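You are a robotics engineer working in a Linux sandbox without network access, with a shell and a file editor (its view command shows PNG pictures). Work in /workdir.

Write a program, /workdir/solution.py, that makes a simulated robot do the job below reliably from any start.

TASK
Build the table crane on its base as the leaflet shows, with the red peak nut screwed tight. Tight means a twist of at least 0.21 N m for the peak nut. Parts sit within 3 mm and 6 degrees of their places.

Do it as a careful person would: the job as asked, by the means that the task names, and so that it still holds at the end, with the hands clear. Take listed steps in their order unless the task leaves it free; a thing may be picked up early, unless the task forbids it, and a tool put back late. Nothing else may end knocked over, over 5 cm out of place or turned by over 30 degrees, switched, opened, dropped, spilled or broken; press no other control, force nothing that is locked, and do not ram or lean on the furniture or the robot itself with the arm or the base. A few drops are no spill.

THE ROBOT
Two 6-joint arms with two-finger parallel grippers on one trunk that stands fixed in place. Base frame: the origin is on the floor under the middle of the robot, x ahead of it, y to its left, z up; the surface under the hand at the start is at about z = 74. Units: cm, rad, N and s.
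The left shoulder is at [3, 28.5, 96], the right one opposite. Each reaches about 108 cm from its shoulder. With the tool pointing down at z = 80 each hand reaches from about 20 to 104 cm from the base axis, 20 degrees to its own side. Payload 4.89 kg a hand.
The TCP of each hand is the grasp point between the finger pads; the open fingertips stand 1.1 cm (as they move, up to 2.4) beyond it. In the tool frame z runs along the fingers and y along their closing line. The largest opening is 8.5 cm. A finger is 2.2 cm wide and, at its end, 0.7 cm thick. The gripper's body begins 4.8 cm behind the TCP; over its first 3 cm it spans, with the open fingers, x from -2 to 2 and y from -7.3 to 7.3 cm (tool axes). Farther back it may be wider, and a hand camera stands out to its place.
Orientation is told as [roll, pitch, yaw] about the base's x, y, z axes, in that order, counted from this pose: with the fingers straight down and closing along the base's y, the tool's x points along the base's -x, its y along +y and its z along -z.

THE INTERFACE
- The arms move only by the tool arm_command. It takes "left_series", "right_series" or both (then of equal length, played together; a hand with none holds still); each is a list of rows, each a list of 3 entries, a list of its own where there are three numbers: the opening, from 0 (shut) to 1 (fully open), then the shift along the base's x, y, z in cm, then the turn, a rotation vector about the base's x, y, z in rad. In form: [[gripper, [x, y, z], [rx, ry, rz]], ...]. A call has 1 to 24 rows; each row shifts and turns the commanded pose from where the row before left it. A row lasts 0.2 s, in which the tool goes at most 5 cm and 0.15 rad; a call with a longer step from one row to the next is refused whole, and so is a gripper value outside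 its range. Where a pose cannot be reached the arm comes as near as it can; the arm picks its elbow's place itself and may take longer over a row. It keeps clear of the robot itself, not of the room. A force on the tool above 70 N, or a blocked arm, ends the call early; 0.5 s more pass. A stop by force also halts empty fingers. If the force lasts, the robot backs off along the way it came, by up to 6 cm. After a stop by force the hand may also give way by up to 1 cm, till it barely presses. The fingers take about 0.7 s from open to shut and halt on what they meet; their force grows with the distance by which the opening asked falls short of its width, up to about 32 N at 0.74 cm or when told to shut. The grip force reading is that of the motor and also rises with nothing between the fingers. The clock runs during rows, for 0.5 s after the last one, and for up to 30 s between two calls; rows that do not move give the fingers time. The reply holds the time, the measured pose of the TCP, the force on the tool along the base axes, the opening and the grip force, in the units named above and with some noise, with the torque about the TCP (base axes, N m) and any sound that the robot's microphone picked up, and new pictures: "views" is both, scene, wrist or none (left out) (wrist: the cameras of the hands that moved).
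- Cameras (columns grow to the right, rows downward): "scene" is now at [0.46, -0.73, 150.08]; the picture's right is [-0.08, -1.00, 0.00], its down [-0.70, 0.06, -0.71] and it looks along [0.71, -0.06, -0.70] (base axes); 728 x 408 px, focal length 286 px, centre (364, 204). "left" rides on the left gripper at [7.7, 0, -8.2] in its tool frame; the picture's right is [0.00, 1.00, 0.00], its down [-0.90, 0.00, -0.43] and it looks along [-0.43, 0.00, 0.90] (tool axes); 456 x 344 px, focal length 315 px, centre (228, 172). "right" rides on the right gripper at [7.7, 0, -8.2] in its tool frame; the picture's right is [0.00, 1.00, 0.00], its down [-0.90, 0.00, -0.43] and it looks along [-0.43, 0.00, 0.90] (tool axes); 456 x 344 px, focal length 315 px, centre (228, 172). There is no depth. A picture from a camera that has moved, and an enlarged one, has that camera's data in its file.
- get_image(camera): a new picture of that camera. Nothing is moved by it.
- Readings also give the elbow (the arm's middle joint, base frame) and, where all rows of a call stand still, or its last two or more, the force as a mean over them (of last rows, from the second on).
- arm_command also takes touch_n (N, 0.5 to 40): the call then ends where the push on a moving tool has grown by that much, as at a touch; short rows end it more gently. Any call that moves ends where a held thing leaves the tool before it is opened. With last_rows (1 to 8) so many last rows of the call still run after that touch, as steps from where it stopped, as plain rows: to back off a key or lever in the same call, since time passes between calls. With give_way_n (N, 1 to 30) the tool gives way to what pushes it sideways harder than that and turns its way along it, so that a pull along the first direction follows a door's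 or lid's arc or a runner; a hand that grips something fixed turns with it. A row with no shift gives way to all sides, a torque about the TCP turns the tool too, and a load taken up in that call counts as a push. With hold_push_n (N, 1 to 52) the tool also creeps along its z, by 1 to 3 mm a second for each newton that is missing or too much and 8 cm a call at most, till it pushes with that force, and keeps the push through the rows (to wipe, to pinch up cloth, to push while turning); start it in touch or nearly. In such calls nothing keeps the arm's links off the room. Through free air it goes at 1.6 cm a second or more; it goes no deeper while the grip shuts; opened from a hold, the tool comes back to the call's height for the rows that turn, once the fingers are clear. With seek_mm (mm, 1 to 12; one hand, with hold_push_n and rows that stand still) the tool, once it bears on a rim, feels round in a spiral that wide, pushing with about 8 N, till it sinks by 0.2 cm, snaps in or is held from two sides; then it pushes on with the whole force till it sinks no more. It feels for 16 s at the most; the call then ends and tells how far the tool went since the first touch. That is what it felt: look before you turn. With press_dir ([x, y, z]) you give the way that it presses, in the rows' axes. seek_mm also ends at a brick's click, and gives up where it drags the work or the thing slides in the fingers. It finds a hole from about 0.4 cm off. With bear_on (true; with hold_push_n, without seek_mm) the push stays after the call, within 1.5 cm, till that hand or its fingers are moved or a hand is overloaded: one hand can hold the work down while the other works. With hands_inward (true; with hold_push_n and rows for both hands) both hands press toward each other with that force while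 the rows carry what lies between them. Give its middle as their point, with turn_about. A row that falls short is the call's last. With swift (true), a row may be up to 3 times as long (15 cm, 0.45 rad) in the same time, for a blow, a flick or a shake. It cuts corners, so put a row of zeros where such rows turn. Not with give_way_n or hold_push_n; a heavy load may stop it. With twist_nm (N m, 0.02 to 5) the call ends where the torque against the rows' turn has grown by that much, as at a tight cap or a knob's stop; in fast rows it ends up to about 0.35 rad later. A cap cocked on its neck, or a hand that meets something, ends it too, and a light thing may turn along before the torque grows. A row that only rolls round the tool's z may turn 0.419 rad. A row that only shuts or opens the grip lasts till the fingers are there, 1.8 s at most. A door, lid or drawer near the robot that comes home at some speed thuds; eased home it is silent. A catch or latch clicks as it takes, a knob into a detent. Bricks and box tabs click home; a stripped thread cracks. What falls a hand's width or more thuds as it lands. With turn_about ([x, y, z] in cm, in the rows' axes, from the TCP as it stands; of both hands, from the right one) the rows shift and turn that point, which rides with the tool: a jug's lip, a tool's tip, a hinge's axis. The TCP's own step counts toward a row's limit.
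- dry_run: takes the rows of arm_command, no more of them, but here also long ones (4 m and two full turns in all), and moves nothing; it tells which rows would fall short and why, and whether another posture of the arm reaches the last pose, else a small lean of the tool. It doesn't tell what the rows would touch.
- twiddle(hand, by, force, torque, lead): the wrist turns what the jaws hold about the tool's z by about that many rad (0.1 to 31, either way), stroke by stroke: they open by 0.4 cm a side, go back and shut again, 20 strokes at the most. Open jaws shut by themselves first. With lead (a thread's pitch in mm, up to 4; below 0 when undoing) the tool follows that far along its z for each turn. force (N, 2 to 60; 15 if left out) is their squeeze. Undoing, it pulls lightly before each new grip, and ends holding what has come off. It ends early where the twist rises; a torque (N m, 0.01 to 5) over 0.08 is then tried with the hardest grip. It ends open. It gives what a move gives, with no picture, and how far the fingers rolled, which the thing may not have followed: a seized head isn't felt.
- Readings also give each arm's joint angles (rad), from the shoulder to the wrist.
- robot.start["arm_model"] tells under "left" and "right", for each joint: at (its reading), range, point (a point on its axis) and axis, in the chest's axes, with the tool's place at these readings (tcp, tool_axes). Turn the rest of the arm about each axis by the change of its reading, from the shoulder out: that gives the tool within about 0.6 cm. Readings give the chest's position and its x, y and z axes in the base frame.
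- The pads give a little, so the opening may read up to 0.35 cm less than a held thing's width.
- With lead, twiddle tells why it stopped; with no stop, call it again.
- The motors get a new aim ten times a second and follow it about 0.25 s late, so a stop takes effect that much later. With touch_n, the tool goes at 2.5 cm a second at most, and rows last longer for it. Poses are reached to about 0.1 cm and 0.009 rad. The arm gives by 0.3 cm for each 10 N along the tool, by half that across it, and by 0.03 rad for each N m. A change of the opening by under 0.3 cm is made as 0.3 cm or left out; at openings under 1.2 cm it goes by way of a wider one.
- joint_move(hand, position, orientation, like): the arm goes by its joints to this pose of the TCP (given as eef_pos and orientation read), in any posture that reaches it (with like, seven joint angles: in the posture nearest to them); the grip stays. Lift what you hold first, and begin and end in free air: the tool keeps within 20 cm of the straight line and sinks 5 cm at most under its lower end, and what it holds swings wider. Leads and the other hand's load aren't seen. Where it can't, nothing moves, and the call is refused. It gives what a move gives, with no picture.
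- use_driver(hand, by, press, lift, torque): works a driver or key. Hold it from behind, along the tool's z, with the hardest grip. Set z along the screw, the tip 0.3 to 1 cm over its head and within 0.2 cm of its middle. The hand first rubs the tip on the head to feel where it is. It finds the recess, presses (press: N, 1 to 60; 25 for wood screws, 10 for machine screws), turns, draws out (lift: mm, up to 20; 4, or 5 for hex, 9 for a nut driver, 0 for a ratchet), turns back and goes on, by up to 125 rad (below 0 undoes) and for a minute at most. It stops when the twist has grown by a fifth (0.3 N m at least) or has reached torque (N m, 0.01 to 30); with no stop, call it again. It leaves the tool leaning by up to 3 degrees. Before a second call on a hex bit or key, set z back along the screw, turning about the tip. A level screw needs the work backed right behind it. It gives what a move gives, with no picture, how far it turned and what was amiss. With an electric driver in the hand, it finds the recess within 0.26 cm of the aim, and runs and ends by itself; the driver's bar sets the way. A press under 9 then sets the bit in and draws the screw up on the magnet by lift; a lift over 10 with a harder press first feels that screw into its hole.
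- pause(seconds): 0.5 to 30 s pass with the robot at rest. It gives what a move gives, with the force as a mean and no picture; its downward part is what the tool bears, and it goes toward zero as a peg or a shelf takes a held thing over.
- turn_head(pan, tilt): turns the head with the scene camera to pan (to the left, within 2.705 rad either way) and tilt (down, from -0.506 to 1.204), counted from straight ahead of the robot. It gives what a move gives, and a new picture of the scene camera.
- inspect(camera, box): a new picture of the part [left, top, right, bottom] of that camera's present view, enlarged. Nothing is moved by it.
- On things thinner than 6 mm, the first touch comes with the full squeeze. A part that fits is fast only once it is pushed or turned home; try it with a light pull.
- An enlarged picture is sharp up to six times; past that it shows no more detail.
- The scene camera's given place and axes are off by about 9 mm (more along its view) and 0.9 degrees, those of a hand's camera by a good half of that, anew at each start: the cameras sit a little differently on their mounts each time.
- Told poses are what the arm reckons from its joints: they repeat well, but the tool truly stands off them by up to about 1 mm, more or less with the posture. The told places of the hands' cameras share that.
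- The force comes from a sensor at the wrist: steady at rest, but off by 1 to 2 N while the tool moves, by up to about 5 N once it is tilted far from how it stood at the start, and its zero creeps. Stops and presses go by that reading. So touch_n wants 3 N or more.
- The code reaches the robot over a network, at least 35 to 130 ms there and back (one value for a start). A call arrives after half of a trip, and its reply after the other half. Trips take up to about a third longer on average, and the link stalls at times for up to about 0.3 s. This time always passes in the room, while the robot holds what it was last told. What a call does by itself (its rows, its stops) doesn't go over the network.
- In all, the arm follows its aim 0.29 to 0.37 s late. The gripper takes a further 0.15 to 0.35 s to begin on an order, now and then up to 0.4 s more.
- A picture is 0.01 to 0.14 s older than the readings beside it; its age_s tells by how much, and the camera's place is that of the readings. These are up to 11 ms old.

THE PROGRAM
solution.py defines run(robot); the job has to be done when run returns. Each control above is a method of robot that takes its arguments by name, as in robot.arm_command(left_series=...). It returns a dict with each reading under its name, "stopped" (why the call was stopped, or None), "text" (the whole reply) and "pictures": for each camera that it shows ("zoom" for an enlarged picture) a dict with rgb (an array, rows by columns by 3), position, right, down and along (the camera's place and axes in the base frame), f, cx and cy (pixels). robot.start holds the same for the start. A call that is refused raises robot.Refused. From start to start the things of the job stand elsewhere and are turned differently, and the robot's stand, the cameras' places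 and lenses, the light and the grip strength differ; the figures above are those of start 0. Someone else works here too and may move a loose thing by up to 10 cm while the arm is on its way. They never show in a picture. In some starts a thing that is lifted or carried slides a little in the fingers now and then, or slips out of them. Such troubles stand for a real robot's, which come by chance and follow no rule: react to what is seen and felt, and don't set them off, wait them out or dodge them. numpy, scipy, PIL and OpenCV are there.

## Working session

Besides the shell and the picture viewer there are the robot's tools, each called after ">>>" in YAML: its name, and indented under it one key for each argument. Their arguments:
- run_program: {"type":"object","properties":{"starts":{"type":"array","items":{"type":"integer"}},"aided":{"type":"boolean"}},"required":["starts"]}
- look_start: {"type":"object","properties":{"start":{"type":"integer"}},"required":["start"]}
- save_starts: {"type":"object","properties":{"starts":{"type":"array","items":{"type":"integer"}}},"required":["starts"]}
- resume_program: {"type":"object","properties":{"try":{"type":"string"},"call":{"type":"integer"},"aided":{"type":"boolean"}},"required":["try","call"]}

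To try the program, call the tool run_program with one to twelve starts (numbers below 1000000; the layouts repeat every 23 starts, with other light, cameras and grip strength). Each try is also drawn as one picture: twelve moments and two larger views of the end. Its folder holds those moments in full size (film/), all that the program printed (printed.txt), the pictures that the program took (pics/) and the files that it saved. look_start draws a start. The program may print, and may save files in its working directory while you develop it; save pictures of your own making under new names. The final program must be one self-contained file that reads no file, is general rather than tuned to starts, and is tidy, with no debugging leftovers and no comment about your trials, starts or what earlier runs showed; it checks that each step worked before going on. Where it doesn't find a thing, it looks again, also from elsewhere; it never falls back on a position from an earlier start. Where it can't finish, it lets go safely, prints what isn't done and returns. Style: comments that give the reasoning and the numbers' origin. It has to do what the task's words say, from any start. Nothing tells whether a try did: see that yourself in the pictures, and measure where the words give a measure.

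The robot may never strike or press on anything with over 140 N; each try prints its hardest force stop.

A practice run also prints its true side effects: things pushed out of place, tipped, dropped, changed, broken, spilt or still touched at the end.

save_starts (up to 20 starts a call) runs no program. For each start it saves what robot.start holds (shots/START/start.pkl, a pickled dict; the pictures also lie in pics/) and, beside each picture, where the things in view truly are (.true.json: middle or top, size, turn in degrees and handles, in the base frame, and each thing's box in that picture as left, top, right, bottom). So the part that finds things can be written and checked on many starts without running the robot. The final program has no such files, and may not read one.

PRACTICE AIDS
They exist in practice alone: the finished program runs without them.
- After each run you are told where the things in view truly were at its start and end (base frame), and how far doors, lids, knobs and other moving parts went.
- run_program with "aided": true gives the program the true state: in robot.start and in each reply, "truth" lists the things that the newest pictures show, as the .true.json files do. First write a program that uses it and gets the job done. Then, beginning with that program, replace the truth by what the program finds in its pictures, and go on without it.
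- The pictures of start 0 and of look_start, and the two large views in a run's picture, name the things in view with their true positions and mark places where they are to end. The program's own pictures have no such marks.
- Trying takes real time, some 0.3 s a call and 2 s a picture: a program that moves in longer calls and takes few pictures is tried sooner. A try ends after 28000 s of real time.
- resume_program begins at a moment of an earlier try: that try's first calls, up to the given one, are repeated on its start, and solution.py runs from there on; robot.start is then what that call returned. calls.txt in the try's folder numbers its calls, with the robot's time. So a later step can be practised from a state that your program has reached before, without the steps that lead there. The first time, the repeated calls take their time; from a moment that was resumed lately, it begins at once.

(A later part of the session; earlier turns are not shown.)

```bash
cd /workdir && cat src/f_plan.py
```

```text
# ------------------------------------------------------------------ planning

MOST_TILT = 62 * DEG    # beyond this the wrist comes down to the table
LEAST_SPARE = .5        # stretch kept in hand, as the elbow is slow near straight
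WAY_ROOM = 1.3          # room kept on the way between places
LOOSE_HEIGHT = 6.6      # the tallest loose part
CARRY = 3.              # what one more carry costs, as against a poor grip or a tilted hand
LIFT = 2.5              # height above a grip or a place at which a way begins or ends


def tilts(tools):
    return np.arccos(np.clip(-tools[..., 2, 2], -1, 1))


def level_pads(shape, tools, roll=0.):
    """Whether the pads close about level.  A round part would roll away from others; one with flat sides may lie askew."""
    return np.abs(tools[:, 2, 1]) < (.1 if shape.round else .55) + roll


def arm_line(arm, A, B):
    """Poses from A to B with the last joint turning evenly, so that it never meets its end stop."""
    roll = arm.rolls(np.array([A, B]))
    angle = abs(roll[1] - roll[0]) + 1.2 * length(A[:3, 2] - B[:3, 2])
    t = np.linspace(0, 1, int(max(apart(A, B)[0] / 1.2, angle / .07)) + 2)
    mixed = np.multiply.outer(1 - t, A) + np.multiply.outer(t, B)
    return arm.tools(mixed[:, :3, 3], unit(mixed[:, :3, 2]), roll[0] * (1 - t) + roll[1] * t)


def find_way(world, arm, A, B, gap, things, load=None):
    """Legs of a short, free way from A to B, or None.  If it can, it passes above any loose part, as one may have been moved."""
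    return way_above(world, arm, A, B, gap, things, load, LOOSE_HEIGHT) or way_above(world, arm, A, B, gap, things, load, 0)


def way_above(world, arm, A, B, gap, things, load, height):
    ends = np.array([A, B])
    end_room = world.hand_room(arm, ends, gap, things, load)
    end_spare = min(arm.spare(ends).min(), LEAST_SPARE) - .05
    rolls = arm.rolls(ends)
    known = {}

    def free(P, Q):
        key = P.tobytes() + Q.tobytes()
        if key not in known:
            leg = arm_line(arm, P, Q)
            known[key] = None
            if arm.spare(leg).min() > end_spare:
                # Near its ends a way can't have more room than they have.
                away = np.linalg.norm(leg[:, None, :3, 3] - ends[:, :3, 3], axis=2)
                needed = np.minimum(WAY_ROOM, (np.minimum(end_room - .1, .6) + .07 * away).min(1))
                floor = np.clip(1.5 * (np.linalg.norm(leg[:, None, :2, 3] - ends[:, :2, 3], axis=2).min(1) - 5), 0, height)
                if all((world.hand_room(arm, leg[k], gap, things, load, floor[k]) >= needed[k]).all()
                       for k in (slice(2, None, 5), slice(None))):
                    known[key] = leg
        return known[key]

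    def corner(k, d, tilt=1.):
        """End k shifted by d, with that share of its tilt, and drawn in toward the shoulder as far as the reach demands."""
        p = ends[k, :3, 3] + d - np.arange(0, 25, 1.5)[:, None] * unit((ends[k, :3, 3] - arm.root) * [1, 1, 0])
        tools = arm.tools(p, np.tile(unit(ends[k, :3, 2] * [tilt, tilt, 1]), (len(p), 1)), np.full(len(p), rolls[k]))
        return tools[np.argmax(arm.spare(tools) > LEAST_SPARE + .3)]

    def ways():
        yield [A, B]
        low = min(A[2, 3], B[2, 3])
        levels = world.table + np.array([7, 10, 13, 17, 22, 28, 34, 40, 47])
        for z in levels[levels > low + 1]:
            above = [corner(k, (z - T[2, 3]) * UP) if z > T[2, 3] + .5 else T for k, T in enumerate(ends)]
            yield from ([A, above[0], B], [A, above[1], B], [A, *above, B])
        # A hand that is tilted far may have to be righted before it can swing round.
        for z in levels[levels > low + 4][::2]:
            above = [corner(k, max(z - T[2, 3], 0) * UP) for k, T in enumerate(ends)]
            righted = [corner(k, max(z - T[2, 3], 0) * UP, .4) for k, T in enumerate(ends)]
            yield [A, above[0], *righted, above[1], B]
        # Out from under the jib, or round the tower: corners drawn by lot.
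        lots = np.random.default_rng(0)
        exits = [[corner(k, d) for d in lots.uniform([-16, -16, 0], [8, 16, 14], (40, 3))] for k in (0, 1)]
        exits = [[T] + [Q for Q in drawn if free(*[(T, Q), (Q, T)][k]) is not None][:6]
                 for k, (T, drawn) in enumerate(zip(ends, exits))]
        for P, Q, z in itertools.product(*exits, levels[[3, 6, 8]]):
            above = [corner(k, T[:3, 3] - ends[k, :3, 3] + max(z - T[2, 3], 0) * UP) for k, T in enumerate((P, Q))]
            yield [A, P, *above, Q, B]

    for stops in ways():
        pairs = [(P, Q) for P, Q in zip(stops, stops[1:]) if sum(apart(P, Q)) > 1e-3] or [(A, B)]
        if all(free(P, Q) is not None for P, Q in pairs):
            return [free(P, Q) for P, Q in pairs]
    return None


def stance_costs(world, arm, shape, T, grips, things, rise, rolls=(0,), shut_cost=.6):
    """For each grip on a part at T: the cost of the best tool pose (inf if there is none), and that pose.

    The hand has to be free to rise that far from it.  A roll tips the hand about its x axis for more reach;
    the part then rights itself between the closing pads.  shut_cost is paid where the way straight up is barred.
    """
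    tips = [pose([0, 0, fingertip(g.width) - .5]) for g in grips]
    rolled = np.array([[g.tool @ tip @ pose([0, 0, -g.width / 2 * abs(a)], turn([a, 0, 0])) @ inverse(tip)
                        for a in rolls] for g, tip in zip(grips, tips)])
    tools = (T @ shape.alike[None, :, None] @ rolled[:, None]).reshape(-1, 4, 4)
    count = len(shape.alike) * len(rolls)
    roll = np.abs(np.resize(rolls, len(tools)))
    ok = (tilts(tools) < MOST_TILT) & level_pads(shape, tools, roll)
    cost = np.full(len(tools), np.inf)
    high = [t for t in things if t.middle[2] > world.table + LOOSE_HEIGHT]
    for gap in {g.open for g in grips}:
        i = np.flatnonzero(ok & np.repeat([g.open == gap for g in grips], count))
        spare = np.minimum(arm.spare(tools[i]), arm.spare(shifted(tools[i], rise * UP)))
        i, spare = i[spare > LEAST_SPARE], spare[spare > LEAST_SPARE]
        room = np.full(len(i), np.inf)
        for up in (0, rise / 2, rise):
            if len(i):
                room = np.minimum(room, world.hand_room(arm, shifted(tools[i], up * UP), gap, things))
                i, spare, room = i[room > .15], spare[room > .15], room[room > .15]
        if len(i):
            shut = np.min([world.hand_room(arm, shifted(tools[i], up * UP), gap, high) for up in (7, 12, 17, 22)], 0) < .8
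            cost[i] = (.8 * tilts(tools[i]) ** 2 + 8 * roll[i] + .6 * np.maximum(0, 1 - room / .6) + np.where(shut, shut_cost, 0)
                       + .4 * np.maximum(0, 1 - spare / 2.5) + .03 * arm.rolls(tools[i]) ** 2)
    cost, tools = cost.reshape(len(grips), count), tools.reshape(len(grips), count, 4, 4)
    best = cost.argmin(1)
    return cost.min(1), tools[np.arange(len(grips)), best]


class Move:
    """One carry: a hand takes a part with a grip at pick and lets go of it at place; if final, that is on the crane."""

    def __init__(self, cost, hand, thing, grip, pick, place, final):
        self.cost, self.hand, self.thing, self.grip = cost, hand, thing, grip
        self.pick, self.place, self.final = pick, place, final


class Planner:
    def __init__(self, world, hands):
        self.world, self.hands = world, hands
        self.cleared = {}    # for each part, where it lay when it was last found to stay within reach

    def next_move(self):
        """The next carry: one that makes room for later steps if that is needed, else one that serves this step."""
        world = self.world
        number = len(world.crane)
        step = STEPS[number - 1]
        move = self.bring_base() if number == 1 else self.rescue() if step.name in ('mast', 'deck', 'jib') else None
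        if move:
            return move
        places = self.places(number, world.things)
        picks = {thing: self.picks(thing, world.others(thing)) for thing in world.loose(step.name)}
        moves = [move for thing in picks for move in self.direct(thing, picks[thing], places)]
        for move in sorted(moves, key=lambda move: move.cost)[:6]:
            if self.passable(move, picks[move.thing], step.depth + 1):
                return move
        for thing in picks:
            move = self.detour(thing, picks[thing], places) or self.make_room(thing)
            if move:
                return move
        raise Trouble('no hand can take the %s to its place' % step.name)

    def passable(self, move, picks, rise):
        """Whether there are ways to the part and on to its place.  If there is none to it, that pick is struck off."""
        world, hand, shape, above = self.world, move.hand, move.thing.shape, shifted(move.pick, LIFT * UP)
        if not find_way(world, hand.arm, hand.rest, above, move.grip.open, world.things):
            costs, tools = picks[hand]
            costs[np.abs(tools - move.pick)[:, :3, :3].max((1, 2)) < .1] = np.inf
            return False
        return bool(find_way(world, hand.arm, above, shifted(move.place, rise * UP), move.grip.width,
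                             world.others(move.thing), carried(shape, move.grip.tool)))

    def places(self, number, things, crane=None):
        """Options to put in the part with this number.  The wrist turns the nut, so that has to be held from straight above."""
        step, part = STEPS[number - 1], (crane or self.world.foreseen())[number]
        return self.options(part.shape, part.pose, things, step.depth + 1, .01 if step.name == 'nut' else math.pi)

    def turn_of(self, thing):
        """The number of the last step that could want this part."""
        return max(number for number, step in enumerate(STEPS, 1) if step.name == thing.shape.name)

    def put_aside(self, thing):
        """A move to a spot where a part can be had when its turn comes."""
        world, number = self.world, self.turn_of(thing)
        ahead = world.foreseen()[len(world.crane):number]
        places = self.places(number, world.others(*world.loose()) + ahead)
        return self.detour(thing, self.picks(thing, world.others(thing)), places, ahead)

    def rescue(self):
        """A move for a part that the growing crane would shut in."""
        world = self.world
        for thing in world.loose():
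            number = self.turn_of(thing)
            if number > len(world.crane) and length(thing.middle - self.cleared.get(thing, 0)) > .5:
                gone = [t for t in world.loose() if self.turn_of(t) < number]
                then = world.others(thing, *gone) + world.foreseen()[len(world.crane):number]
                self.cleared[thing] = thing.middle
                # A grip that only just works may not work by then; at a cost of 1.3 the hand is tilted by about 50 degrees.
                now = min(cost.min() for cost, _ in self.picks(thing, world.others(thing, *gone)).values())
                fair = self.within_reach(thing, then, max(1.3, now + .5))
                move = None if fair else self.put_aside(thing) or self.make_room(thing)
                if move:
                    del self.cleared[thing]
                    return move
        return None

    def within_reach(self, thing, things, limit=np.inf):
        """Whether a hand can take a part, at less than that cost, and bring it out."""
        for hand, (cost, tools) in self.picks(thing, things).items():
            for k in np.argsort(cost)[:2]:
                grip = thing.shape.grips[k]
                if cost[k] < limit and find_way(self.world, hand.arm, shifted(tools[k], LIFT * UP), hand.rest, grip.width,
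                                              things, carried(thing.shape, grip.tool)):
                    return True
        return False

    def make_room(self, thing):
        """A move that takes a neighbour away, if neighbours are what keeps the hands off a part."""
        world = self.world
        gaps = {t: world.part_room(thing, [t]) + length(t.middle - thing.middle) / 5 for t in world.loose() if t is not thing}
        near = sorted((t for t in gaps if gaps[t] < 6), key=gaps.get)
        if self.within_reach(thing, world.others(thing)) or not self.within_reach(thing, world.others(thing, *near)):
            return None
        alone = [t for t in near if self.within_reach(thing, world.others(thing, t))]
        return next(filter(None, map(self.put_aside, alone + near)), None)

    def bring_base(self):
        """A move that slides the base, as little as may be, to where the hands reach all of the crane."""
        world = self.world
        base = world.crane[0]
        fixed = world.others(base, *world.loose())

        def serves(T):
            crane = world.foreseen(T)
            return all(min(cost.min() for cost, _ in self.places(n, fixed + crane[:n], crane).values()) < 1.1
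                       for n in (10, 11, 15, 14, 12, 13))

        def in_the_way(shift):
            path = [Thing(base.shape, shifted(base.pose, t * shift)) for t in np.linspace(0, 1, int(length(shift)) + 2)[1:]]
            return [t for t in world.others(base) if world.part_room(t, path) < min(.8, world.part_room(t, [base]) - .05)]

        if serves(base.pose):
            return None
        shifts = grid(np.arange(-18, 1, 1.5), np.arange(-15, 16, 1.5), (0,))
        # Putting a part out of the way counts as much as 4 cm more of sliding.
        blocks = [in_the_way(shift) for shift in shifts]
        for k in np.argsort([length(shift) + 4 * len(things) for shift, things in zip(shifts, blocks)]):
            T = shifted(base.pose, shifts[k])
            if not set(blocks[k]) & set(fixed) and serves(T):
                if blocks[k]:
                    move = self.put_aside(blocks[k][0])
                else:
                    things = world.others(base)
                    picks = self.picks(base, things)
                    hand = min(picks, key=lambda h: picks[h][0].min())
                    best = picks[hand][0].argmin()
                    pick = picks[hand][1][best]
                    move = Move(0, hand, base, base.shape.grips[best], pick, shifted(pick, shifts[k]), False)
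                if move and np.isfinite(move.cost):
                    return move
        return None

    def options(self, shape, T, things, rise=LIFT, pitch=math.pi, **more):
        """For each hand, the cost of every grip on a part at T, and the tool poses."""
        ks = [k for k, g in enumerate(shape.grips) if g.pitch <= pitch]
        found = {}
        for hand in self.hands:
            cost, tools = np.full(len(shape.grips), np.inf), np.zeros((len(shape.grips), 4, 4))
            cost[ks], tools[ks] = stance_costs(self.world, hand.arm, shape, T, [shape.grips[k] for k in ks], things, rise, **more)
            found[hand] = (cost, tools)
        return found

    def picks(self, thing, things):
        """Options to take a part where it is, with rolled hands if no level hand does well."""
        found = self.options(thing.shape, thing.pose, things)
        if min(cost.min() for cost, _ in found.values()) > .8:
            found = self.options(thing.shape, thing.pose, things, rolls=np.arange(-15, 16, 5) * DEG)
        own = np.array([g.cost for g in thing.shape.grips])
        return {hand: (cost + own, tools) for hand, (cost, tools) in found.items()}

    def direct(self, thing, picks, places):
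        """Moves that take a part to its place with one grip, the best first."""
        moves = []
        for hand in self.hands:
            cost = picks[hand][0] + places[hand][0]
            moves += [Move(cost[k], hand, thing, thing.shape.grips[k], picks[hand][1][k], places[hand][1][k], True)
                      for k in np.argsort(cost)[:4] if np.isfinite(cost[k])]
        return sorted(moves, key=lambda move: move.cost)

    def free_spots(self, thing, things, count=14):
        """Well spaced spots on the table, those with much room and near the part first."""
        points = np.c_[self.world.spots, np.full(len(self.world.spots), self.world.table)]
        room = np.full(len(points), 9. + thing.shape.radius)
        for other in things:
            room = np.minimum(room, np.linalg.norm(points[:, None, :2] - other.balls[0][:, ::3, :2], axis=2).min(1))
        merit = room - .08 * np.linalg.norm(points - thing.middle, axis=1) - .15 * np.maximum(points[:, 0] - 74, 0)
        spots = []
        while len(spots) < count and merit.max() > -np.inf:
            spots.append(points[merit.argmax()])
            merit[np.linalg.norm(points - spots[-1], axis=1) < 6] = -np.inf
        return spots

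    def detour(self, thing, picks, places, ahead=()):
        """A move that sets a part down where, or as, it is fewer carries from its place.

        ahead: parts of the crane that will stand by then.
        """
        shape, world = thing.shape, self.world
        own = np.array([g.cost for g in shape.grips])
        levels = np.array([rest_costs(shape, k) for k in range(len(shape.rests))])
        # What is still to pay once the part is held with a grip: its place, or another rest and so on.
        onward = {hand: places[hand][0] + own for hand in self.hands}
        for _ in shape.rests:
            from_rest = (levels + np.minimum(*onward.values())).min(1)
            by_table = (levels + from_rest[:, None]).min(0) + own + CARRY
            onward = {hand: np.minimum(cost, by_table) for hand, cost in onward.items()}
        now, then = world.others(thing), world.others(thing) + list(ahead)
        ideals = (levels + np.minimum(*(cost for cost, _ in picks.values()))).min(1) + from_rest
        spots = self.free_spots(thing, then)
        best = None
        for r in np.argsort(ideals):
            for rank, spot in enumerate(spots):
                if np.isinf(ideals[r]) or best and best.cost < ideals[r] + .15 * rank:
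                    break
                for yaw in np.arange(0, 360, 30) * DEG:
                    T = lying(shape, shape.rests[r], yaw, spot)
                    if world.part_room(Thing(shape, T), then) < 1.5:
                        continue
                    cost, hand, k, tool = self.best_stance(shape, T, now, levels[r], {h: picks[h][0] for h in picks})
                    if np.isfinite(cost) and not (best and cost + from_rest[r] > best.cost):
                        cost += self.best_stance(shape, T, then, levels[r], onward, shut_cost=5)[0] + .05 * rank
                        move = Move(cost, hand, thing, shape.grips[k], picks[hand][1][k], tool, False)
                        if cost < (best.cost if best else np.inf) and self.passable(move, picks, LIFT):
                            best = move
        return best

    def way_down(self, hand):
        """The tool pose at which a hand can set down what it holds, just as it holds it; None if there is none."""
        thing, things = hand.holds, self.world.others(hand.holds)
        shape, grip = thing.shape, Grip(hand.grip, hand.width, 0)
        for spot in self.free_spots(thing, things):
            for rest in shape.rests:
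                poses = [lying(shape, rest, yaw, spot) for yaw in np.arange(0, 360, 30) * DEG]
                found = [stance_costs(self.world, hand.arm, shape, T, [grip], things, LIFT, shut_cost=np.inf)
                         for T in poses if self.world.part_room(Thing(shape, T), things) > 1.5]
                found = [(cost[0], tools[0]) for cost, tools in found if np.isfinite(cost[0])]
                if found:
                    return min(found, key=lambda pair: pair[0])[1]
        return None

    def best_stance(self, shape, T, things, least, dues, **more):
        """Tries the most promising grips on a part at T.  Gives cost (with its dues), hand, grip number and tool pose."""
        best = (np.inf, None, None, None)
        for hand in self.hands:
            promise = least + dues[hand]
            ks = [k for k in np.argsort(promise)[:6] if np.isfinite(promise[k])]
            if ks:
                cost, tools = stance_costs(self.world, hand.arm, shape, T, [shape.grips[k] for k in ks], things, LIFT, **more)
                cost += dues[hand][ks]
                if cost.min() < best[0]:
                    best = (cost.min(), hand, ks[cost.argmin()], tools[cost.argmin()])
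        return best


def lying(shape, rest, yaw, spot):
    """The pose of a part in one of its rests, with its middle over a spot."""
    T = spin(yaw) @ rest
    return shifted(T, spot - apply(T, shape.middle[None])[..., 0, :] * [1, 1, 0])


@functools.lru_cache(None)
def rest_costs(shape, number):
    """What each grip costs at the least on a part in one of its rests on an empty table."""
    costs = []
    for grip in shape.grips:
        tools = shape.rests[number] @ shape.alike @ grip.tool
        balls = np.vstack([pad_balls(grip.open), gripper_balls(grip.open) + [0, 0, 0, .25]])
        low = (apply(tools, balls[:, :3])[..., 2] - balls[:, 3]).min(1)
        ok = (tilts(tools) < MOST_TILT) & level_pads(shape, tools) & (low > .15)
        costs.append(np.where(ok, .8 * tilts(tools) ** 2, np.inf).min())
    return np.array(costs)
```

```bash
cd /workdir && cat src/g_view.py src/h_search.py
```

```text
# ------------------------------------------------------------------- seeing

COLOURS = ['table', 'orange', 'red', 'yellow', 'blue', 'stone', 'white', 'paper', 'dark', 'black']
TABLE_COLOUR = np.array([.75, 1, .89], np.float32)    # the table's green in white light


def ramp(x, zero, one):
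    return np.clip((x - zero) / (one - zero), 0, 1)


def table_colour(image):
    """The table's colour in a picture, or None.  Warm or cold light moves red against blue, but not green against both."""
    r, g, b = np.log(image[::3, ::3] + 1).transpose(2, 0, 1)
    table = (np.abs(2 * g - r - b - .42) < .17) & (np.abs(b - r - .2) < .35) & (g > 4.1)
    return np.median(image[::3, ::3][table], 0) if table.mean() > .06 else None


def sort_colours(image):
    """For each of COLOURS, how much each pixel looks like it.  The image is scaled to the table's colour.

    The limits lie midway between the colours that the parts show in sun and shade.
    """
    red, green, blue = image.transpose(2, 0, 1)
    light, tint = image.mean(2), 2 * green - red - blue
    r, g, b = np.log(image + .06).transpose(2, 0, 1)
    # The table's tint is 0.36; grey sides pick up a third of that from it.
    grey = ramp(tint, .23, .15) * ramp(np.abs(r - b), .6, .35)
    window = ramp(b - r, .3, .5) * ramp(light, .4, .3) * ramp(b - g, .3, .15)
    return {'table': ramp(tint, .17, .25) * ramp(np.abs(r - b + .17), .35, .25),
            'orange': ramp(r - b, .4, .9) * ramp(r - g, .25, .45) * ramp(r - g, 1.15, .9),
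            'red': ramp(r - g, .5, .9) * ramp(g - b, .55, .3),
            'yellow': ramp(g - b, .45, .9) * ramp(r - g, .5, .35),
            'blue': ramp(b - g, .15, .35) * ramp(b - r, .4, .8),
            'stone': grey * ramp(light, .12, .25) * ramp(light, 1.45, 1.25),
            'white': np.maximum(grey * (.8 * ramp(light, .25, .45) + .2 * ramp(light, 1.05, 1.2)), .8 * window),
            'paper': grey * ramp(light, .9, 1.1),
            'dark': grey * ramp(light, .1, .2) * ramp(light, .95, .75),
            'black': ramp(light, .45, .3) * ramp(np.abs(r - b), 1, .7)}


def entry(planes, origin, rays):
    """How far along each ray a convex hull begins; inf for a miss."""
    rate = rays @ planes[:, :3].T + 1e-12
    at = -(planes[:, :3] @ origin + planes[:, 3]) / rate
    near, far = np.where(rate < 0, at, 0).max(-1), np.where(rate > 0, at, np.inf).min(-1)
    return np.where(near < far, near, np.inf)


class View:
    """What a hand's camera sees with the tool at a pose; a picture is added once the hand is there."""

    def __init__(self, hand, tool, gap):
        self.hand, self.tool, self.gap = hand, tool, gap
        self.f, self.centre, self.size = hand.lens

    def expose(self, rgb):
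        image = cv2.GaussianBlur(rgb.astype(np.float32), (0, 0), .8)
        seen = table_colour(image)
        if seen is not None:
            self.hand.white = seen / TABLE_COLOUR
        self.image = image / self.hand.white
        self.colours = sort_colours(self.image)
        return self

    @property
    def camera(self):
        return self.tool @ self.hand.mount

    def project(self, points):
        """Pixels and depths of points."""
        local = apply(inverse(self.camera), points)
        depth = np.maximum(local[..., 2], .1)
        return self.centre + self.f * local[..., :2] / depth[..., None], depth

    def frames(self, point):
        return (np.abs(self.project(point[None])[0] - self.centre) < self.size / 2).all()

    def rays(self, pixels):
        """Directions through pixels, each 1 cm of depth long."""
        return np.concatenate([(pixels - self.centre) / self.f, np.ones_like(pixels[..., :1])], -1) @ self.camera[:3, :3].T


class Sight:
    """What a view has to offer past the fingers and the things that are known already."""

    def __init__(self, view, things):
        self.view = view
        # Drawn at half size: the depth of the nearest known surface, and the number of its colour.
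        half = view.size // 2
        depth, paint = np.full(half[::-1], 999, np.float32), np.zeros(half[::-1], np.uint8)
        balls = np.vstack([pad_balls(view.gap), gripper_balls(view.gap) + [0, 0, 0, .25]])
        pixels, far = view.project(apply(view.tool, balls[:, :3]))
        for i in np.argsort(-far):
            if far[i] > 4:
                radius = int(view.f * balls[i, 3] / far[i] / 2 + 1)
                cv2.circle(depth, tuple(int(x) for x in pixels[i] / 2), radius, far[i] - balls[i, 3], -1)
        for thing in things:
            eye = apply(inverse(thing.pose), view.camera[None, :3, 3])[0]
            for planes, corners, colour in thing.shape.hulls:
                pixels = view.project(apply(thing.pose, corners))[0] / 2
                (u0, v0), (u1, v1) = np.clip([pixels.min(0), pixels.max(0) + 2], 0, half).astype(int)
                if u1 > u0 and v1 > v0:
                    rays = view.rays(2 * np.dstack(np.meshgrid(np.arange(u0, u1), np.arange(v0, v1))) + .5)
                    found = entry(planes, eye, rays @ thing.pose[:3, :3])
                    nearer = found < depth[v0:v1, u0:u1]
                    depth[v0:v1, u0:u1][nearer] = found[nearer]
                    paint[v0:v1, u0:u1][nearer] = COLOURS.index(colour) if colour in COLOURS else 0
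        # Widened by 3 pixels, so that a known thing's own rim isn't taken for something else.
        depth, paint = (cv2.resize(a, tuple(view.size), interpolation=cv2.INTER_NEAREST) for a in (depth, paint))
        self.front = cv2.erode(depth, np.ones((7, 7), np.uint8))
        self.paint = np.where(paint > 0, paint, cv2.dilate(paint, np.ones((7, 7), np.uint8)))
        self.maps = {}

    def evidence(self, colour, pixels, depth):
        """How much the pixels look like a new thing of this colour, and whether it could be seen there at that depth."""
        if colour not in self.maps:
            colours, own = self.view.colours, COLOURS.index(colour)
            explained = np.choose(self.paint, [np.float32(0)] + [colours[c] for c in COLOURS[1:]])
            self.maps[colour] = colours[colour] * (1 - explained), np.where((self.paint == own) & (own > 0), 0, self.front)
        likeness, front = self.maps[colour]
        return sample(likeness, pixels), sample(front, pixels, cv2.INTER_NEAREST) > depth


def sample(image, pixels, how=cv2.INTER_LINEAR):
    """Values of an image at rows x columns of pixel positions; 0 outside it."""
    pixels = np.clip(pixels, -9, 9999).astype(np.float32)
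    return cv2.remap(image, pixels[..., 0], pixels[..., 1], how)


class Marks:
    """The points on a part's edges that a view would show with the part at T."""

    def __init__(self, sight, shape, T):
        self.view = view = sight.view
        edges, eye = shape.edges, apply(inverse(T), view.camera[None, :3, 3])[0]
        to_eye = unit(eye - edges[:, :3])
        facing = np.c_[(to_eye * edges[:, 6:9]).sum(1), (to_eye * edges[:, 9:12]).sum(1)]
        # An edge shows where it is on the outline, or is sharp and has both its faces in view.
        edges = edges[((facing[:, 0] > 0) != (facing[:, 1] > 0)) | (edges[:, 12] > 0) & (facing.min(1) > .08)]
        for planes, _, _ in shape.hulls:
            edges = edges[entry(planes + [0, 0, 0, .02], eye, edges[:, :3] - eye) > 1]
        pixels, depth = view.project(apply(T, edges[:, :3]))
        free = (np.abs(pixels - view.centre) < view.size / 2 - 4).all(1) & (depth > 3)
        free[free] = sight.front[tuple(pixels[free].astype(int).T[::-1])] > depth[free] - .5
        self.shown = edges[free, 13].sum() / (edges[:, 13].sum() + 1e-9)
        edges, self.pixels, self.depths = edges[free], pixels[free], depth[free]
        self.points = edges[:, :3]
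        along = (view.project(apply(T, edges[:, :3] + .01 * edges[:, 3:6]))[0] - self.pixels) / .01
        self.lengths = edges[:, 13] * np.linalg.norm(along, axis=1)
        self.normals = unit(along)[:, ::-1] * [-1, 1]

    def match(self, reach):
        """Pairs each point with an edge in the picture, up to about reach (cm) away."""
        view, pixels, along = self.view, self.pixels, self.normals[:, ::-1] * [1, -1]
        self.spots, self.blur = pixels, 1.
        self.strength = self.offsets = np.zeros(len(pixels))
        if not len(pixels):
            return self
        span = reach * view.f / np.median(self.depths)
        self.blur = max(.3 * span, .6)
        steps = np.arange(-math.ceil(span) - 3, math.ceil(span) + 4)
        across = pixels[:, None] + steps[:, None] * self.normals[:, None]
        profile = sum(sample(view.image, across + k * along[:, None]) for k in (-1.5, 0, 1.5)) / 3
        slope = np.linalg.norm(profile[:, 2:] - profile[:, :-2], axis=2) / 2
        before, here, after, steps = slope[:, :-2], slope[:, 1:-1], slope[:, 2:], steps[2:-2]
        merit = ((here >= before) & (here > after)) * np.sqrt(here) * np.exp(-.5 * (steps / (.6 * span + .5)) ** 2)
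        best = np.arange(len(pixels)), merit.argmax(1)
        bend = np.minimum(before[best] - 2 * here[best] + after[best], -1e-9)
        self.offsets = steps[best[1]] + np.clip(.5 * (before[best] - after[best]) / bend, -.5, .5)
        self.spots = pixels + self.offsets[:, None] * self.normals
        # Grain makes slopes of up to 0.02 a pixel; a clear edge has 0.07.
        self.strength = ramp(here[best], .02, .07) * (merit[best] > 0)
        return self

    @property
    def weights(self):
        """About every 4 pixels of edge count as one measurement."""
        return self.strength * self.lengths / 4

    def misses(self, T):
        return ((self.view.project(apply(T, self.points))[0] - self.spots) * self.normals).sum(1) / self.blur


def settle(misses, weights, x, doubt, rounds=3):
    """Robust least squares for x, which is expected within doubt of zero."""
    for _ in range(rounds):
        r = misses(x)
        J = np.array([misses(x + 1e-5 * e) - r for e in np.eye(len(x))]) / 1e-5
        w = weights / (1 + r ** 2) ** 2
        x = x - np.linalg.solve(J * w @ J.T + np.diag(doubt ** -2.), J @ (w * r) + x / doubt ** 2)
    return x


def nudged(T, x, about, axes=np.eye(3)):
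    """T shifted by x[:3] and turned by x[3:] about a point; both are told in the given axes."""
    return shifted(turned_about(T, about, turn(axes @ x[3:])), axes @ x[:3])


def fit(shape, T, sights, doubt, reaches=(.5, .3, .15, .1), axes=np.eye(3)):
    """The pose near T at which a part's edges match the views best.  doubt: how far it may shift and turn."""
    x, about = np.zeros(6), apply(T, shape.middle[None])[0]
    for reach in reaches:
        marks = [Marks(sight, shape, nudged(T, x, about, axes)).match(reach) for sight in sights]

        def misses(y):
            moved = nudged(T, y, about, axes)
            return np.concatenate([m.misses(moved) for m in marks])
        x = settle(misses, np.concatenate([m.weights for m in marks]), x, np.asarray(doubt, float))
    return nudged(T, x, about, axes)


# ---------------------------------------------------------------- searching

RESTING = np.array([1, 1, .05, .02, .02, .3])    # how far a part on a known floor may shift and turn in a fit
LEANING = np.array([1, 1, 1, .3, .3, .3])
GOOD = .5    # a true pose scores 0.65 to 0.95, a false one under 0.4
# The table as far as the arms reach, in cells of 0.5 cm.
CELLS = np.dstack(np.meshgrid(np.arange(35, 125, .5), np.arange(-80, 80, .5), indexing='ij'))


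def first(pair):
    return pair[0]


def leanings(shape):
    """Like a part's rests, but for 60 evenly spread directions that may point down."""
    k = np.arange(60) + .5
    z, angle = 1 - k / 30, k * math.pi * (3 - math.sqrt(5))
    downs = np.c_[np.sqrt(1 - z ** 2) * np.cos(angle), np.sqrt(1 - z ** 2) * np.sin(angle), z]
    # Turns that leave the part the same make many of them one; of a round part only the slope matters.
    azimuth = np.arctan2(downs[:, 1], downs[:, 0]) % (2 * math.pi)
    downs = turn(np.outer(np.arange(15, 180, 15) * DEG, [0, 1, 0])) @ UP if shape.round else downs[azimuth < 2 * math.pi / len(shape.alike)]
    return [pose((shape.corners @ down).max() * UP, swing(down, -UP)) for down in downs]


def at_height(cells, z):
    return np.dstack([cells, np.full(cells.shape[:2], z)])


def stencils(shape, outlines, size, band):
    """For each colour of a part: where a picture should show it, and a band round that where it shouldn't."""
    colours = list(dict.fromkeys(['any'] + [colour for _, colour in shape.pieces]))
    label = np.zeros(size[::-1], np.uint8)
    for (_, colour), pixels in zip(shape.pieces, outlines):
        hull = cv2.convexHull((16 * pixels).astype(np.int32))
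        cv2.fillConvexPoly(label, hull, colours.index(colour) + 1, shift=4)
    for number, colour in enumerate(colours[1:], 2):
        inside = label == number
        near = cv2.dilate(inside.view(np.uint8), np.ones((2 * band + 1,) * 2, np.uint8)) > 0
        yield colour, inside, near & ~inside & (label != 1)


def judge(shape, T, sights):
    """How well the views bear out a part at T (0 to 1), and how many whole views of it that rests on."""
    sums, edges, seen = {}, np.zeros(2), 0.
    for sight in sights:
        view = sight.view
        marks = Marks(sight, shape, T).match(.1)
        if marks.shown < .1:
            continue
        seen += marks.shown
        edges += marks.lengths @ (marks.strength * ramp(np.abs(marks.offsets), 2, 1)), marks.lengths.sum()
        outlines = [view.project(apply(T, corners))[0] for corners, _ in shape.pieces]
        depth = view.project(apply(T, shape.middle[None]))[1][0]
        band = max(2, round(.35 * view.f / depth))
        low, high = np.clip([np.vstack(outlines).min(0) - band, np.vstack(outlines).max(0) + band + 2], 0, view.size).astype(int)
        pixels = np.dstack(np.meshgrid(np.arange(low[0], high[0]), np.arange(low[1], high[1])))
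        for colour, *areas in stencils(shape, [o - low for o in outlines], high - low, band):
            likeness, shown = sight.evidence(colour, pixels, depth - .5)
            sums[colour] = sums.get(colour, 0) + np.array([[likeness[a & shown].sum(), (a & shown).sum()] for a in areas])
    if not seen:
        return 0., 0.
    contrasts = [np.subtract(*(s[:, 0] / (s[:, 1] + 1))) for s in sums.values() if s[0, 1] > 15]
    return math.sqrt(max(np.mean(contrasts or [0]), 0) * edges[0] / (edges[1] + 1)), seen


def vote(sights, colour, z):
    """For each cell at height z: its mean likeness to a colour over the views that show it."""
    total, count = 0, 0
    for sight in sights:
        likeness, shown = sight.evidence(colour, *sight.view.project(at_height(CELLS, z)))
        total, count = total + likeness * shown, count + shown
    return (total / np.maximum(count, 1)).astype(np.float32)


def table_top(sights, z):
    """The cells that the views show to be on the table: those within the outline of its green."""
    green = cv2.erode((vote(sights, 'table', z) > .6).view(np.uint8), np.ones((5, 5), np.uint8))
    top = np.zeros_like(green)
    if green.any():
        cv2.fillConvexPoly(top, cv2.convexHull(cv2.findNonZero(green)), 1)
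    return top > 0


def patches(shape, sights, floor, area):
    """Middles of the patches of a part's colour that no known thing explains, the strongest first."""
    width = min(.25 * shape.radius, 1.5)
    votes = cv2.GaussianBlur(vote(sights, shape.colour, floor + 1.2) * area, (0, 0), width / .5)
    while votes.max() > .3:
        peak = CELLS[np.unravel_index(votes.argmax(), votes.shape)]
        near = np.linalg.norm(CELLS - peak, axis=2) < shape.radius
        # The mean of the joined cells is nearer to the part's middle than the peak is.
        labels = cv2.connectedComponents(((votes > .4 * votes.max()) & near).view(np.uint8))[1]
        joined = labels == labels.flat[votes.argmax()]
        yield CELLS[joined].mean(0)
        votes[joined | (np.linalg.norm(CELLS - peak, axis=2) < 3 * width)] = 0


def rough_poses(shape, sights, spot, floor, rests, count):
    """Tries a part at every yaw and place round a spot, against views redrawn as seen from above.  Gives the best poses."""
    scale, z = np.clip(22 / shape.radius, 3, 8), floor + 1.2
    span = 2 * math.pi / len(shape.alike) if len(rests) == 1 and lean(rests[0]) < .1 else 2 * math.pi
    yaws = np.linspace(0, span, math.ceil(span / min(.7 / shape.radius, .2)), endpoint=False)
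    poses = lying(shape, np.array(rests)[:, None], yaws, np.r_[spot, floor]).reshape(-1, 4, 4)
    play = int(max(.6 * shape.radius, 1.5) * scale)
    scores = np.zeros((len(poses), 2 * play + 1, 2 * play + 1), np.float32)
    for sight in sights:
        eye = sight.view.camera[:3, 3]
        outlines = []
        for corners, _ in shape.pieces:
            rays = apply(poses, corners) - eye
            outlines.append((eye[:2] + rays[..., :2] * (z - eye[2]) / rays[..., 2:] - spot) * scale)
        half = int(max(np.abs(o).max() for o in outlines)) + 4
        steps = np.arange(-half - play, half + play + 1) / scale
        pixels, depth = sight.view.project(at_height(spot + np.dstack(np.meshgrid(steps, steps)), z))
        windows = {}
        for k in range(len(poses)):
            for colour, inside, band in stencils(shape, [o[k] + half for o in outlines], (2 * half + 1,) * 2, 3):
                if colour not in windows:
                    likeness, shown = sight.evidence(colour, pixels, depth)
                    windows[colour] = (likeness - .5) * shown
                weights = inside / (inside.sum() + 20) - band / (band.sum() + 20)
                scores[k] += cv2.matchTemplate(windows[colour], weights.astype(np.float32), cv2.TM_CCORR)
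    best = scores.max((1, 2)).reshape(len(rests), -1)
    peaks = np.flatnonzero((best >= np.roll(best, 1, 1)) & (best >= np.roll(best, -1, 1)) & (best > max(.7 * best.max(), 0)))
    found = []
    for k in peaks[np.argsort(-best.flat[peaks])]:
        row, column = np.unravel_index(scores[k].argmax(), scores[k].shape)
        T = shifted(poses[k], np.array([column - play, row - play, 0]) / scale)
        if len(found) < count and all(unlike(shape, T, other) > .25 for other in found):
            found.append(T)
    return found


def unlike(shape, A, B):
    """The angle between two poses of a part, apart from turns that leave it the same."""
    return np.linalg.norm(turn_vector(B[:3, :3].T @ A[:3, :3] @ shape.alike[:, :3, :3]), axis=1).min()


def best_sights(sights, point, count=3):
    """The views that show a point freely, steeply and from near."""
    merits = []
    for sight in sights:
        pixels, depth = sight.view.project(point + grid((-2, 0, 2), (-2, 0, 2), (0,))[None])
        steep = unit(sight.view.camera[:3, 3] - point)[2]
        shown = (sample(sight.front, pixels, cv2.INTER_NEAREST) > depth - 1).mean()
        merits.append(shown ** 2 * steep / math.sqrt(depth.mean()) * (steep > .45) * (shown > .3) * (depth.min() > 9))
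    return [sights[i] for i in np.argsort(merits)[::-1][:count] if merits[i] > 0]


def search(shape, sights, floor, area, rests, doubt=RESTING, count=4):
    """For each patch of a part's colour within an area: the best pose for the part there and its score."""
    for spot in itertools.islice(patches(shape, sights, floor, area), 10):
        chosen = best_sights(sights, np.r_[spot, floor + 1.2])
        poses = [fit(shape, T, chosen, doubt) for T in rough_poses(shape, chosen, spot, floor, rests, count)] if chosen else []
        verdicts = [judge(shape, T, chosen) for T in poses]
        if poses:
            k = np.argmax([score * min(seen / .5, 1) for score, seen in verdicts])
            yield verdicts[k][0] * min(verdicts[k][1] / .5, 1), poses[k]


def find_leaflet(sights, z):
    """The pose of the leaflet's foot, or None: the nearest straight edge of white that is far longer than any grey part."""
    paper = (vote(sights, 'paper', z) > .5).view(np.uint8)
    starts = CELLS[1:][paper[1:] > paper[:-1]]
    lines = []
    for angle in np.arange(-30, 31) * DEG:
        depth = starts @ [math.cos(angle), math.sin(angle)]
        lines += [starts[np.abs(depth - d) < .6] for d in np.unique((2 * depth).round()) / 2]
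    lines = [points for points in lines if len(np.unique(points[:, 1])) > 44]
    if not lines:
        return None
    nearest = min(points[:, 0].mean() for points in lines)
    points = max((points for points in lines if points[:, 0].mean() < nearest + 1.5), key=len)
    slope, offset = np.polyfit(points[:, 1], points[:, 0], 1)
    y = np.percentile(points[:, 1], [5, 95]).mean()
    return pose([offset + slope * y - .25, y, z], turn(-math.atan(slope) * UP) @ turn([0, 16 * DEG, 0]))
```

```bash
cd /workdir && cat src/i_watch.py
```

```text
# ------------------------------------------------------- moving and watching

# Tool poses for a survey by the left hand, as (x, y, z, inward tilt); the right hand's are their mirror images.
# From 33 cm up each picture covers 55 x 40 cm of the table, and together they cover all that the hands reach.
SURVEY = [(64, 36, 34, 12 * DEG), (80, 36, 32, 0), (76, 6, 32, 0), (64, 6, 34, 12 * DEG)]


class Watcher:
    """Moves the hands, one at a time, and keeps the picture of the world up to date."""

    def __init__(self, world, hands):
        self.world, self.hands = world, hands
        self.active = None

    def go(self, hand, T, gap=None, lift=0.):
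        """Moves a hand to T on a free way, which begins straight up by lift.  The other hand goes to its rest first."""
        for other in self.hands:
            if other is not hand and apart(other.tool, other.rest)[0] > 3:
                self.travel(other, other.rest)
        if gap is not None:
            hand.opening = min(gap / FULL_GAP, 1.)
        self.travel(hand, T, lift)

    def travel(self, hand, T, lift=0.):
        start = shifted(hand.tool, lift * UP)
        gap = max(hand.gap, hand.opening * FULL_GAP)
        legs = find_way(self.world, hand.arm, start, T, gap, self.world.others(hand.holds), hand.load)
        if legs is None:
            raise Trouble('the %s hand has no free way' % hand.side)
        self.active = hand
        stopped = hand.follow([line(hand.tool, start)] * (lift > 0) + legs)
        if stopped or apart(hand.tool, T)[0] > 1:
            raise Trouble('the %s hand was held up on its way: %s' % (hand.side, stopped))

    def look_at(self, hand, point, distance, roll, tilt=0.):
        """A view of a point from a distance, with about this wrist roll and outward tilt; None if the hand can't get there."""
        arm = hand.arm
        leans = [(0, 0)] + list(itertools.product(np.array([15, 30, 45]) * DEG, np.arange(8) * 45 * DEG))
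        leans = [(math.sin(t) * math.cos(a), math.sin(t) * math.sin(a), -math.cos(t)) for t, a in leans]
        z, rolls = np.repeat(leans, 13, 0), np.tile(np.linspace(-2.7, 2.7, 13), len(leans))
        tools = arm.tools(point - 10 * z, z, rolls)
        # A little above the picture's middle the fingers hide nothing.
        tools[:, :3, 3] = point - tools[:, :3, :3] @ apply(hand.mount, distance * unit([[0, -.08, 1]]))[0]
        wanted = math.sin(tilt) * unit((point - arm.root) * [1, 1, 0]) - math.cos(tilt) * UP
        wanted = arm.tools(point[None], wanted[None], np.array([roll]))[0]
        tools = tools[(arm.spare(tools) > 1) & (tools[:, 2, 3] > self.world.table + LOOSE_HEIGHT + 4)]
        tools = tools[self.world.hand_room(arm, tools, FULL_GAP, self.world.things) > 2] if len(tools) else tools
        if not len(tools):
            return None
        self.go(hand, min(tools, key=lambda T: apart(T, wanted)[1]), FULL_GAP)
        return hand.look()

    def survey(self, hand):
        """Views of a hand's half of the table, one by one."""
        for x, y, z, tilt in SURVEY:
            at = [x, y if hand.side == 'left' else -y, self.world.table + z]
            T = pose(at, turn([0, tilt, 0]) @ FINGERS_DOWN)
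            if self.world.hand_room(hand.arm, T[None], FULL_GAP, self.world.things)[0] > 2:
                self.go(hand, T, FULL_GAP)
                yield hand.look()

    def vantage(self, hand, T, gap, thing, point, heights):
        """A tool pose near T, raised by one of the heights, from which a thing's edges round a point show well."""
        world = self.world
        shifts = grid((-6, -3, 0, 3, 6), (-6, -3, 0, 3, 6), heights)
        shifts = shifts[np.argsort(np.linalg.norm(shifts - heights[0] * UP, axis=1), kind='stable')]
        tools = shifted(T, shifts)
        tools = tools[hand.arm.spare(tools) > LEAST_SPARE]
        if len(tools):
            tools = tools[world.hand_room(hand.arm, tools, gap, world.others(hand.holds), hand.load) > .8]
        best, most = shifted(T, heights[0] * UP), 0
        for rank, tool in enumerate(tools[:25]):
            held = [Thing(hand.holds.shape, tool @ inverse(hand.grip))] if hand.holds else []
            marks = Marks(Sight(View(hand, tool, gap), world.others(thing, hand.holds) + held), thing.shape, thing.pose)
            # Edges count by their length and nearness to the point, and have to run both ways in the picture.
            weights = marks.lengths / (1 + (np.linalg.norm(apply(thing.pose, marks.points) - point, axis=1) / 5) ** 4)
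            merit = min(np.linalg.eigvalsh(marks.normals.T * weights @ marks.normals)[0] / 90, 1) - .015 * rank
            if merit > most:
                best, most = tool, merit
            if most > .985 - .015 * rank:
                break
        return best

    def sights(self, views, *apart_from):
        return [Sight(view, self.world.others(*apart_from)) for view in views]

    def get_bearings(self):
        """Surveys the table, calibrates the cameras on the base and finds the parts."""
        world = self.world
        views = [view for hand in self.hands for view in self.survey(hand)]
        self.place_leaflet(views)
        for view in views[::-1]:
            self.locate('base', [view], GOOD + .1, 0)
        if not world.all('base'):
            raise Trouble('the base is nowhere to be seen')
        world.crane = world.all('base')
        # Rolled and tilted views tell a camera's shift from its turn, and both from the table's height.
        for hand in self.hands[::-1]:
            for distance, roll, tilt in ((30, 0, 0), (24, 1.5, 0), (24, 0, .6), (24, -1.5, 0)):
                views += filter(None, [self.look_at(hand, world.crane[0].middle, distance, roll, tilt)])
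        if not self.calibrate(views[-8:]):
            raise Trouble('the views of the base do not agree')
        self.place_leaflet(views)
        for name in self.missing():
            self.locate(name, views, GOOD + .1, 0)
        # Parts are set down at least 8 cm from the table's edge.
        inner = cv2.erode(table_top(self.sights(views), world.table).view(np.uint8), np.ones((33, 33), np.uint8))
        world.spots = CELLS[::4, ::4][(inner[::4, ::4] > 0) & (np.abs(CELLS[::4, ::4] - [70, 0]) < [21, 45]).all(2)]

    def place_leaflet(self, views):
        world = self.world
        T = find_leaflet([Sight(view, []) for view in views], world.table)
        if T is not None:
            world.things = world.others(*world.all('leaflet')) + [Thing(world.kit['leaflet'], T)]

    def calibrate(self, views):
        """Finds how the cameras truly sit on the hands, the table's height and the base, from views of the base."""
        world, base = self.world, self.world.crane[0]
        told, start = {hand: hand.mount for hand in self.hands}, base.pose
        sights, poses, half_turn = [], [], spin(math.pi)
        for sight in self.sights(views, base):
            near = np.linalg.norm(CELLS - base.middle[:2], axis=2) < 9
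            score, T = max(search(base.shape, [sight], world.table, near, base.shape.rests), key=first, default=(0, None))
            if score > GOOD:
                sights.append(sight)
                T = min(T, T @ half_turn, key=lambda T: apart(T, start)[1])
                poses.append(fit(base.shape, T, [sight], [1, 1, 1, .02, .02, .1]))
        if min(sum(sight.view.hand is hand for sight in sights) for hand in self.hands) < 3:
            return False

        def misses(y):
            for k, hand in enumerate(self.hands):
                hand.mount = told[hand] @ pose(y[6 * k:6 * k + 3], turn(y[6 * k + 3:6 * k + 6]))
            base.pose = nudged(start, np.r_[y[12:15], 0, 0, y[15]], start[:3, 3])
            return np.concatenate([m.misses(base.pose) for m in marks])

        # The mounts are told to within about 0.5 cm and 0.5 degrees.
        x, doubt = np.zeros(16), np.r_[([.7] * 3 + [.015] * 3) * 2, 2, 2, 1, .1]
        for blur in (20, 4, 1, .6, .6):
            marks = [Marks(sight, base.shape, T).match(.12) for sight, T in zip(sights, poses)]
            for m in marks:
                m.blur = blur
            x = settle(misses, np.concatenate([m.weights for m in marks]) * blur ** 2, x, doubt)
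            misses(x)
            poses = [base.pose] * len(sights) if blur < 5 else poses
        world.table = base.pose[2, 3]
        note('calibrated', x)
        # Only the stripe tells the front from the back, and a single view may have it hidden.
        sights = self.sights([sight.view for sight in sights], base)
        score, base.pose = max(((judge(base.shape, T, sights)[0], T) for T in (base.pose, base.pose @ half_turn)), key=first)
        return score > GOOD

    def refit(self, thing, views):
        """Brings a thing's pose up to date.  Gives whether the views show it there, or None if they don't show enough."""
        sights = self.sights(views, thing)
        if judge(thing.shape, thing.pose, sights)[1] < .3:
            return None
        doubt = RESTING if thing.resting else LEANING / 8
        for reaches in ((.3, .15, .1), (1, .7, .5, .3, .15, .1)):
            T = fit(thing.shape, thing.pose, sights, doubt, reaches)
            note('refit', thing.shape.name, judge(thing.shape, T, sights), apart(T, thing.pose))
            if judge(thing.shape, T, sights)[0] > GOOD + .1 * (len(reaches) > 3):
                self.world.shift(thing, T)
                return True
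        return False

    def strike_missing(self, views, *apart_from):
        """Forgets the loose things that the views should show and don't.  Gives whether there were any."""
        world, gone = self.world, []
        for thing in world.loose():
            if thing not in apart_from and any(view.frames(thing.middle) for view in views):
                sights = self.sights(views, thing)
                score, seen = judge(thing.shape, thing.pose, sights)
                if seen > .7 and score < GOOD - .1 and not self.refit(thing, views):
                    note('gone', thing.shape.name, thing.middle, score, seen)
                    gone.append(thing)
        world.things = world.others(*gone)
        return bool(gone)

    def missing(self):
        return [name for name in self.world.kit if len(self.world.all(name)) < COUNTS[name]]

    def locate(self, name, views, least, tumbled):
        """Adds the parts of a kind that the views show with at least that score and that aren't known yet.

        tumbled: 0 if they lie as they usually do, 1 if in any of their rests, 2 if maybe even leaning on something.
        """
        world, shape = self.world, self.world.kit[name]
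        while name in self.missing():
            sights = self.sights(views)
            area, floors = table_top(sights, world.table), [(world.table, True)]
            for leaflet in world.all('leaflet'):
                area &= np.abs(apply(inverse(leaflet.pose), at_height(CELLS, world.table)) - [20, 0, 0])[..., :2].max(2) > 20
            # A part may have come down on the base's plate or on the ballast.
            for part in world.crane[:5] if tumbled else []:
                top = part.shape.prisms[0]
                over = (np.abs(apply(inverse(part.pose), at_height(CELLS, 0))[..., :2]) < top[3:5] + 1).all(2)
                floors.append((part.pose[2, 3] + 2 * top[5], over))
            rests = [shape.rests[:1], shape.rests, leanings(shape)][tumbled]
            found = []
            for floor, over in floors:
                for score, T in search(shape, sights, floor, area & over, rests, LEANING if tumbled > 1 else RESTING):
                    thing = Thing(shape, T, tumbled < 2)
                    if score > least and world.part_room(thing, world.things) > -.45:
                        found.append((score, thing))
                    if score > .75 and not tumbled:
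                        break
            if not found:
                break
            world.things.append(max(found, key=first)[1])
            note('found', name, max(found, key=first)[0], world.things[-1].middle, lean(world.things[-1].pose) / DEG, tumbled)

    def find_missing(self, point):
        """Looks for the missing parts, first round a point, then all over the table and from other sides."""
        world, views = self.world, []
        hands = sorted(self.hands, key=lambda hand: length(hand.arm.root - point) - 25 * (hand is self.active))
        point = np.r_[point[:2], world.table + 1]

        def rounds():
            yield [self.look_at(hands[0], point, 36, roll) for roll in (0, 1.6)]
            yield [self.look_at(hands[0], point, 30, roll, tilt) for roll, tilt in ((-1.6, 0), (0, .6))]
            for hand in hands:
                yield list(self.survey(hand))
            yield [self.look_at(hand, world.crane[0].middle, 30, roll) for hand in hands for roll in (-1.6, 1.6, 2.7)]

        for more in rounds():
            views += filter(None, more)
            self.strike_missing(views)
            for tumbled, least in ((0, .75), (1, .7), (2, .65)):
                for name in set(self.missing()) - {'stand'}:
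                    self.locate(name, views, least, tumbled)
            if not set(self.missing()) - {'stand'}:
                return
        for tumbled, name in itertools.product((1, 2), self.missing()):
            self.locate(name, views, GOOD, tumbled)
```

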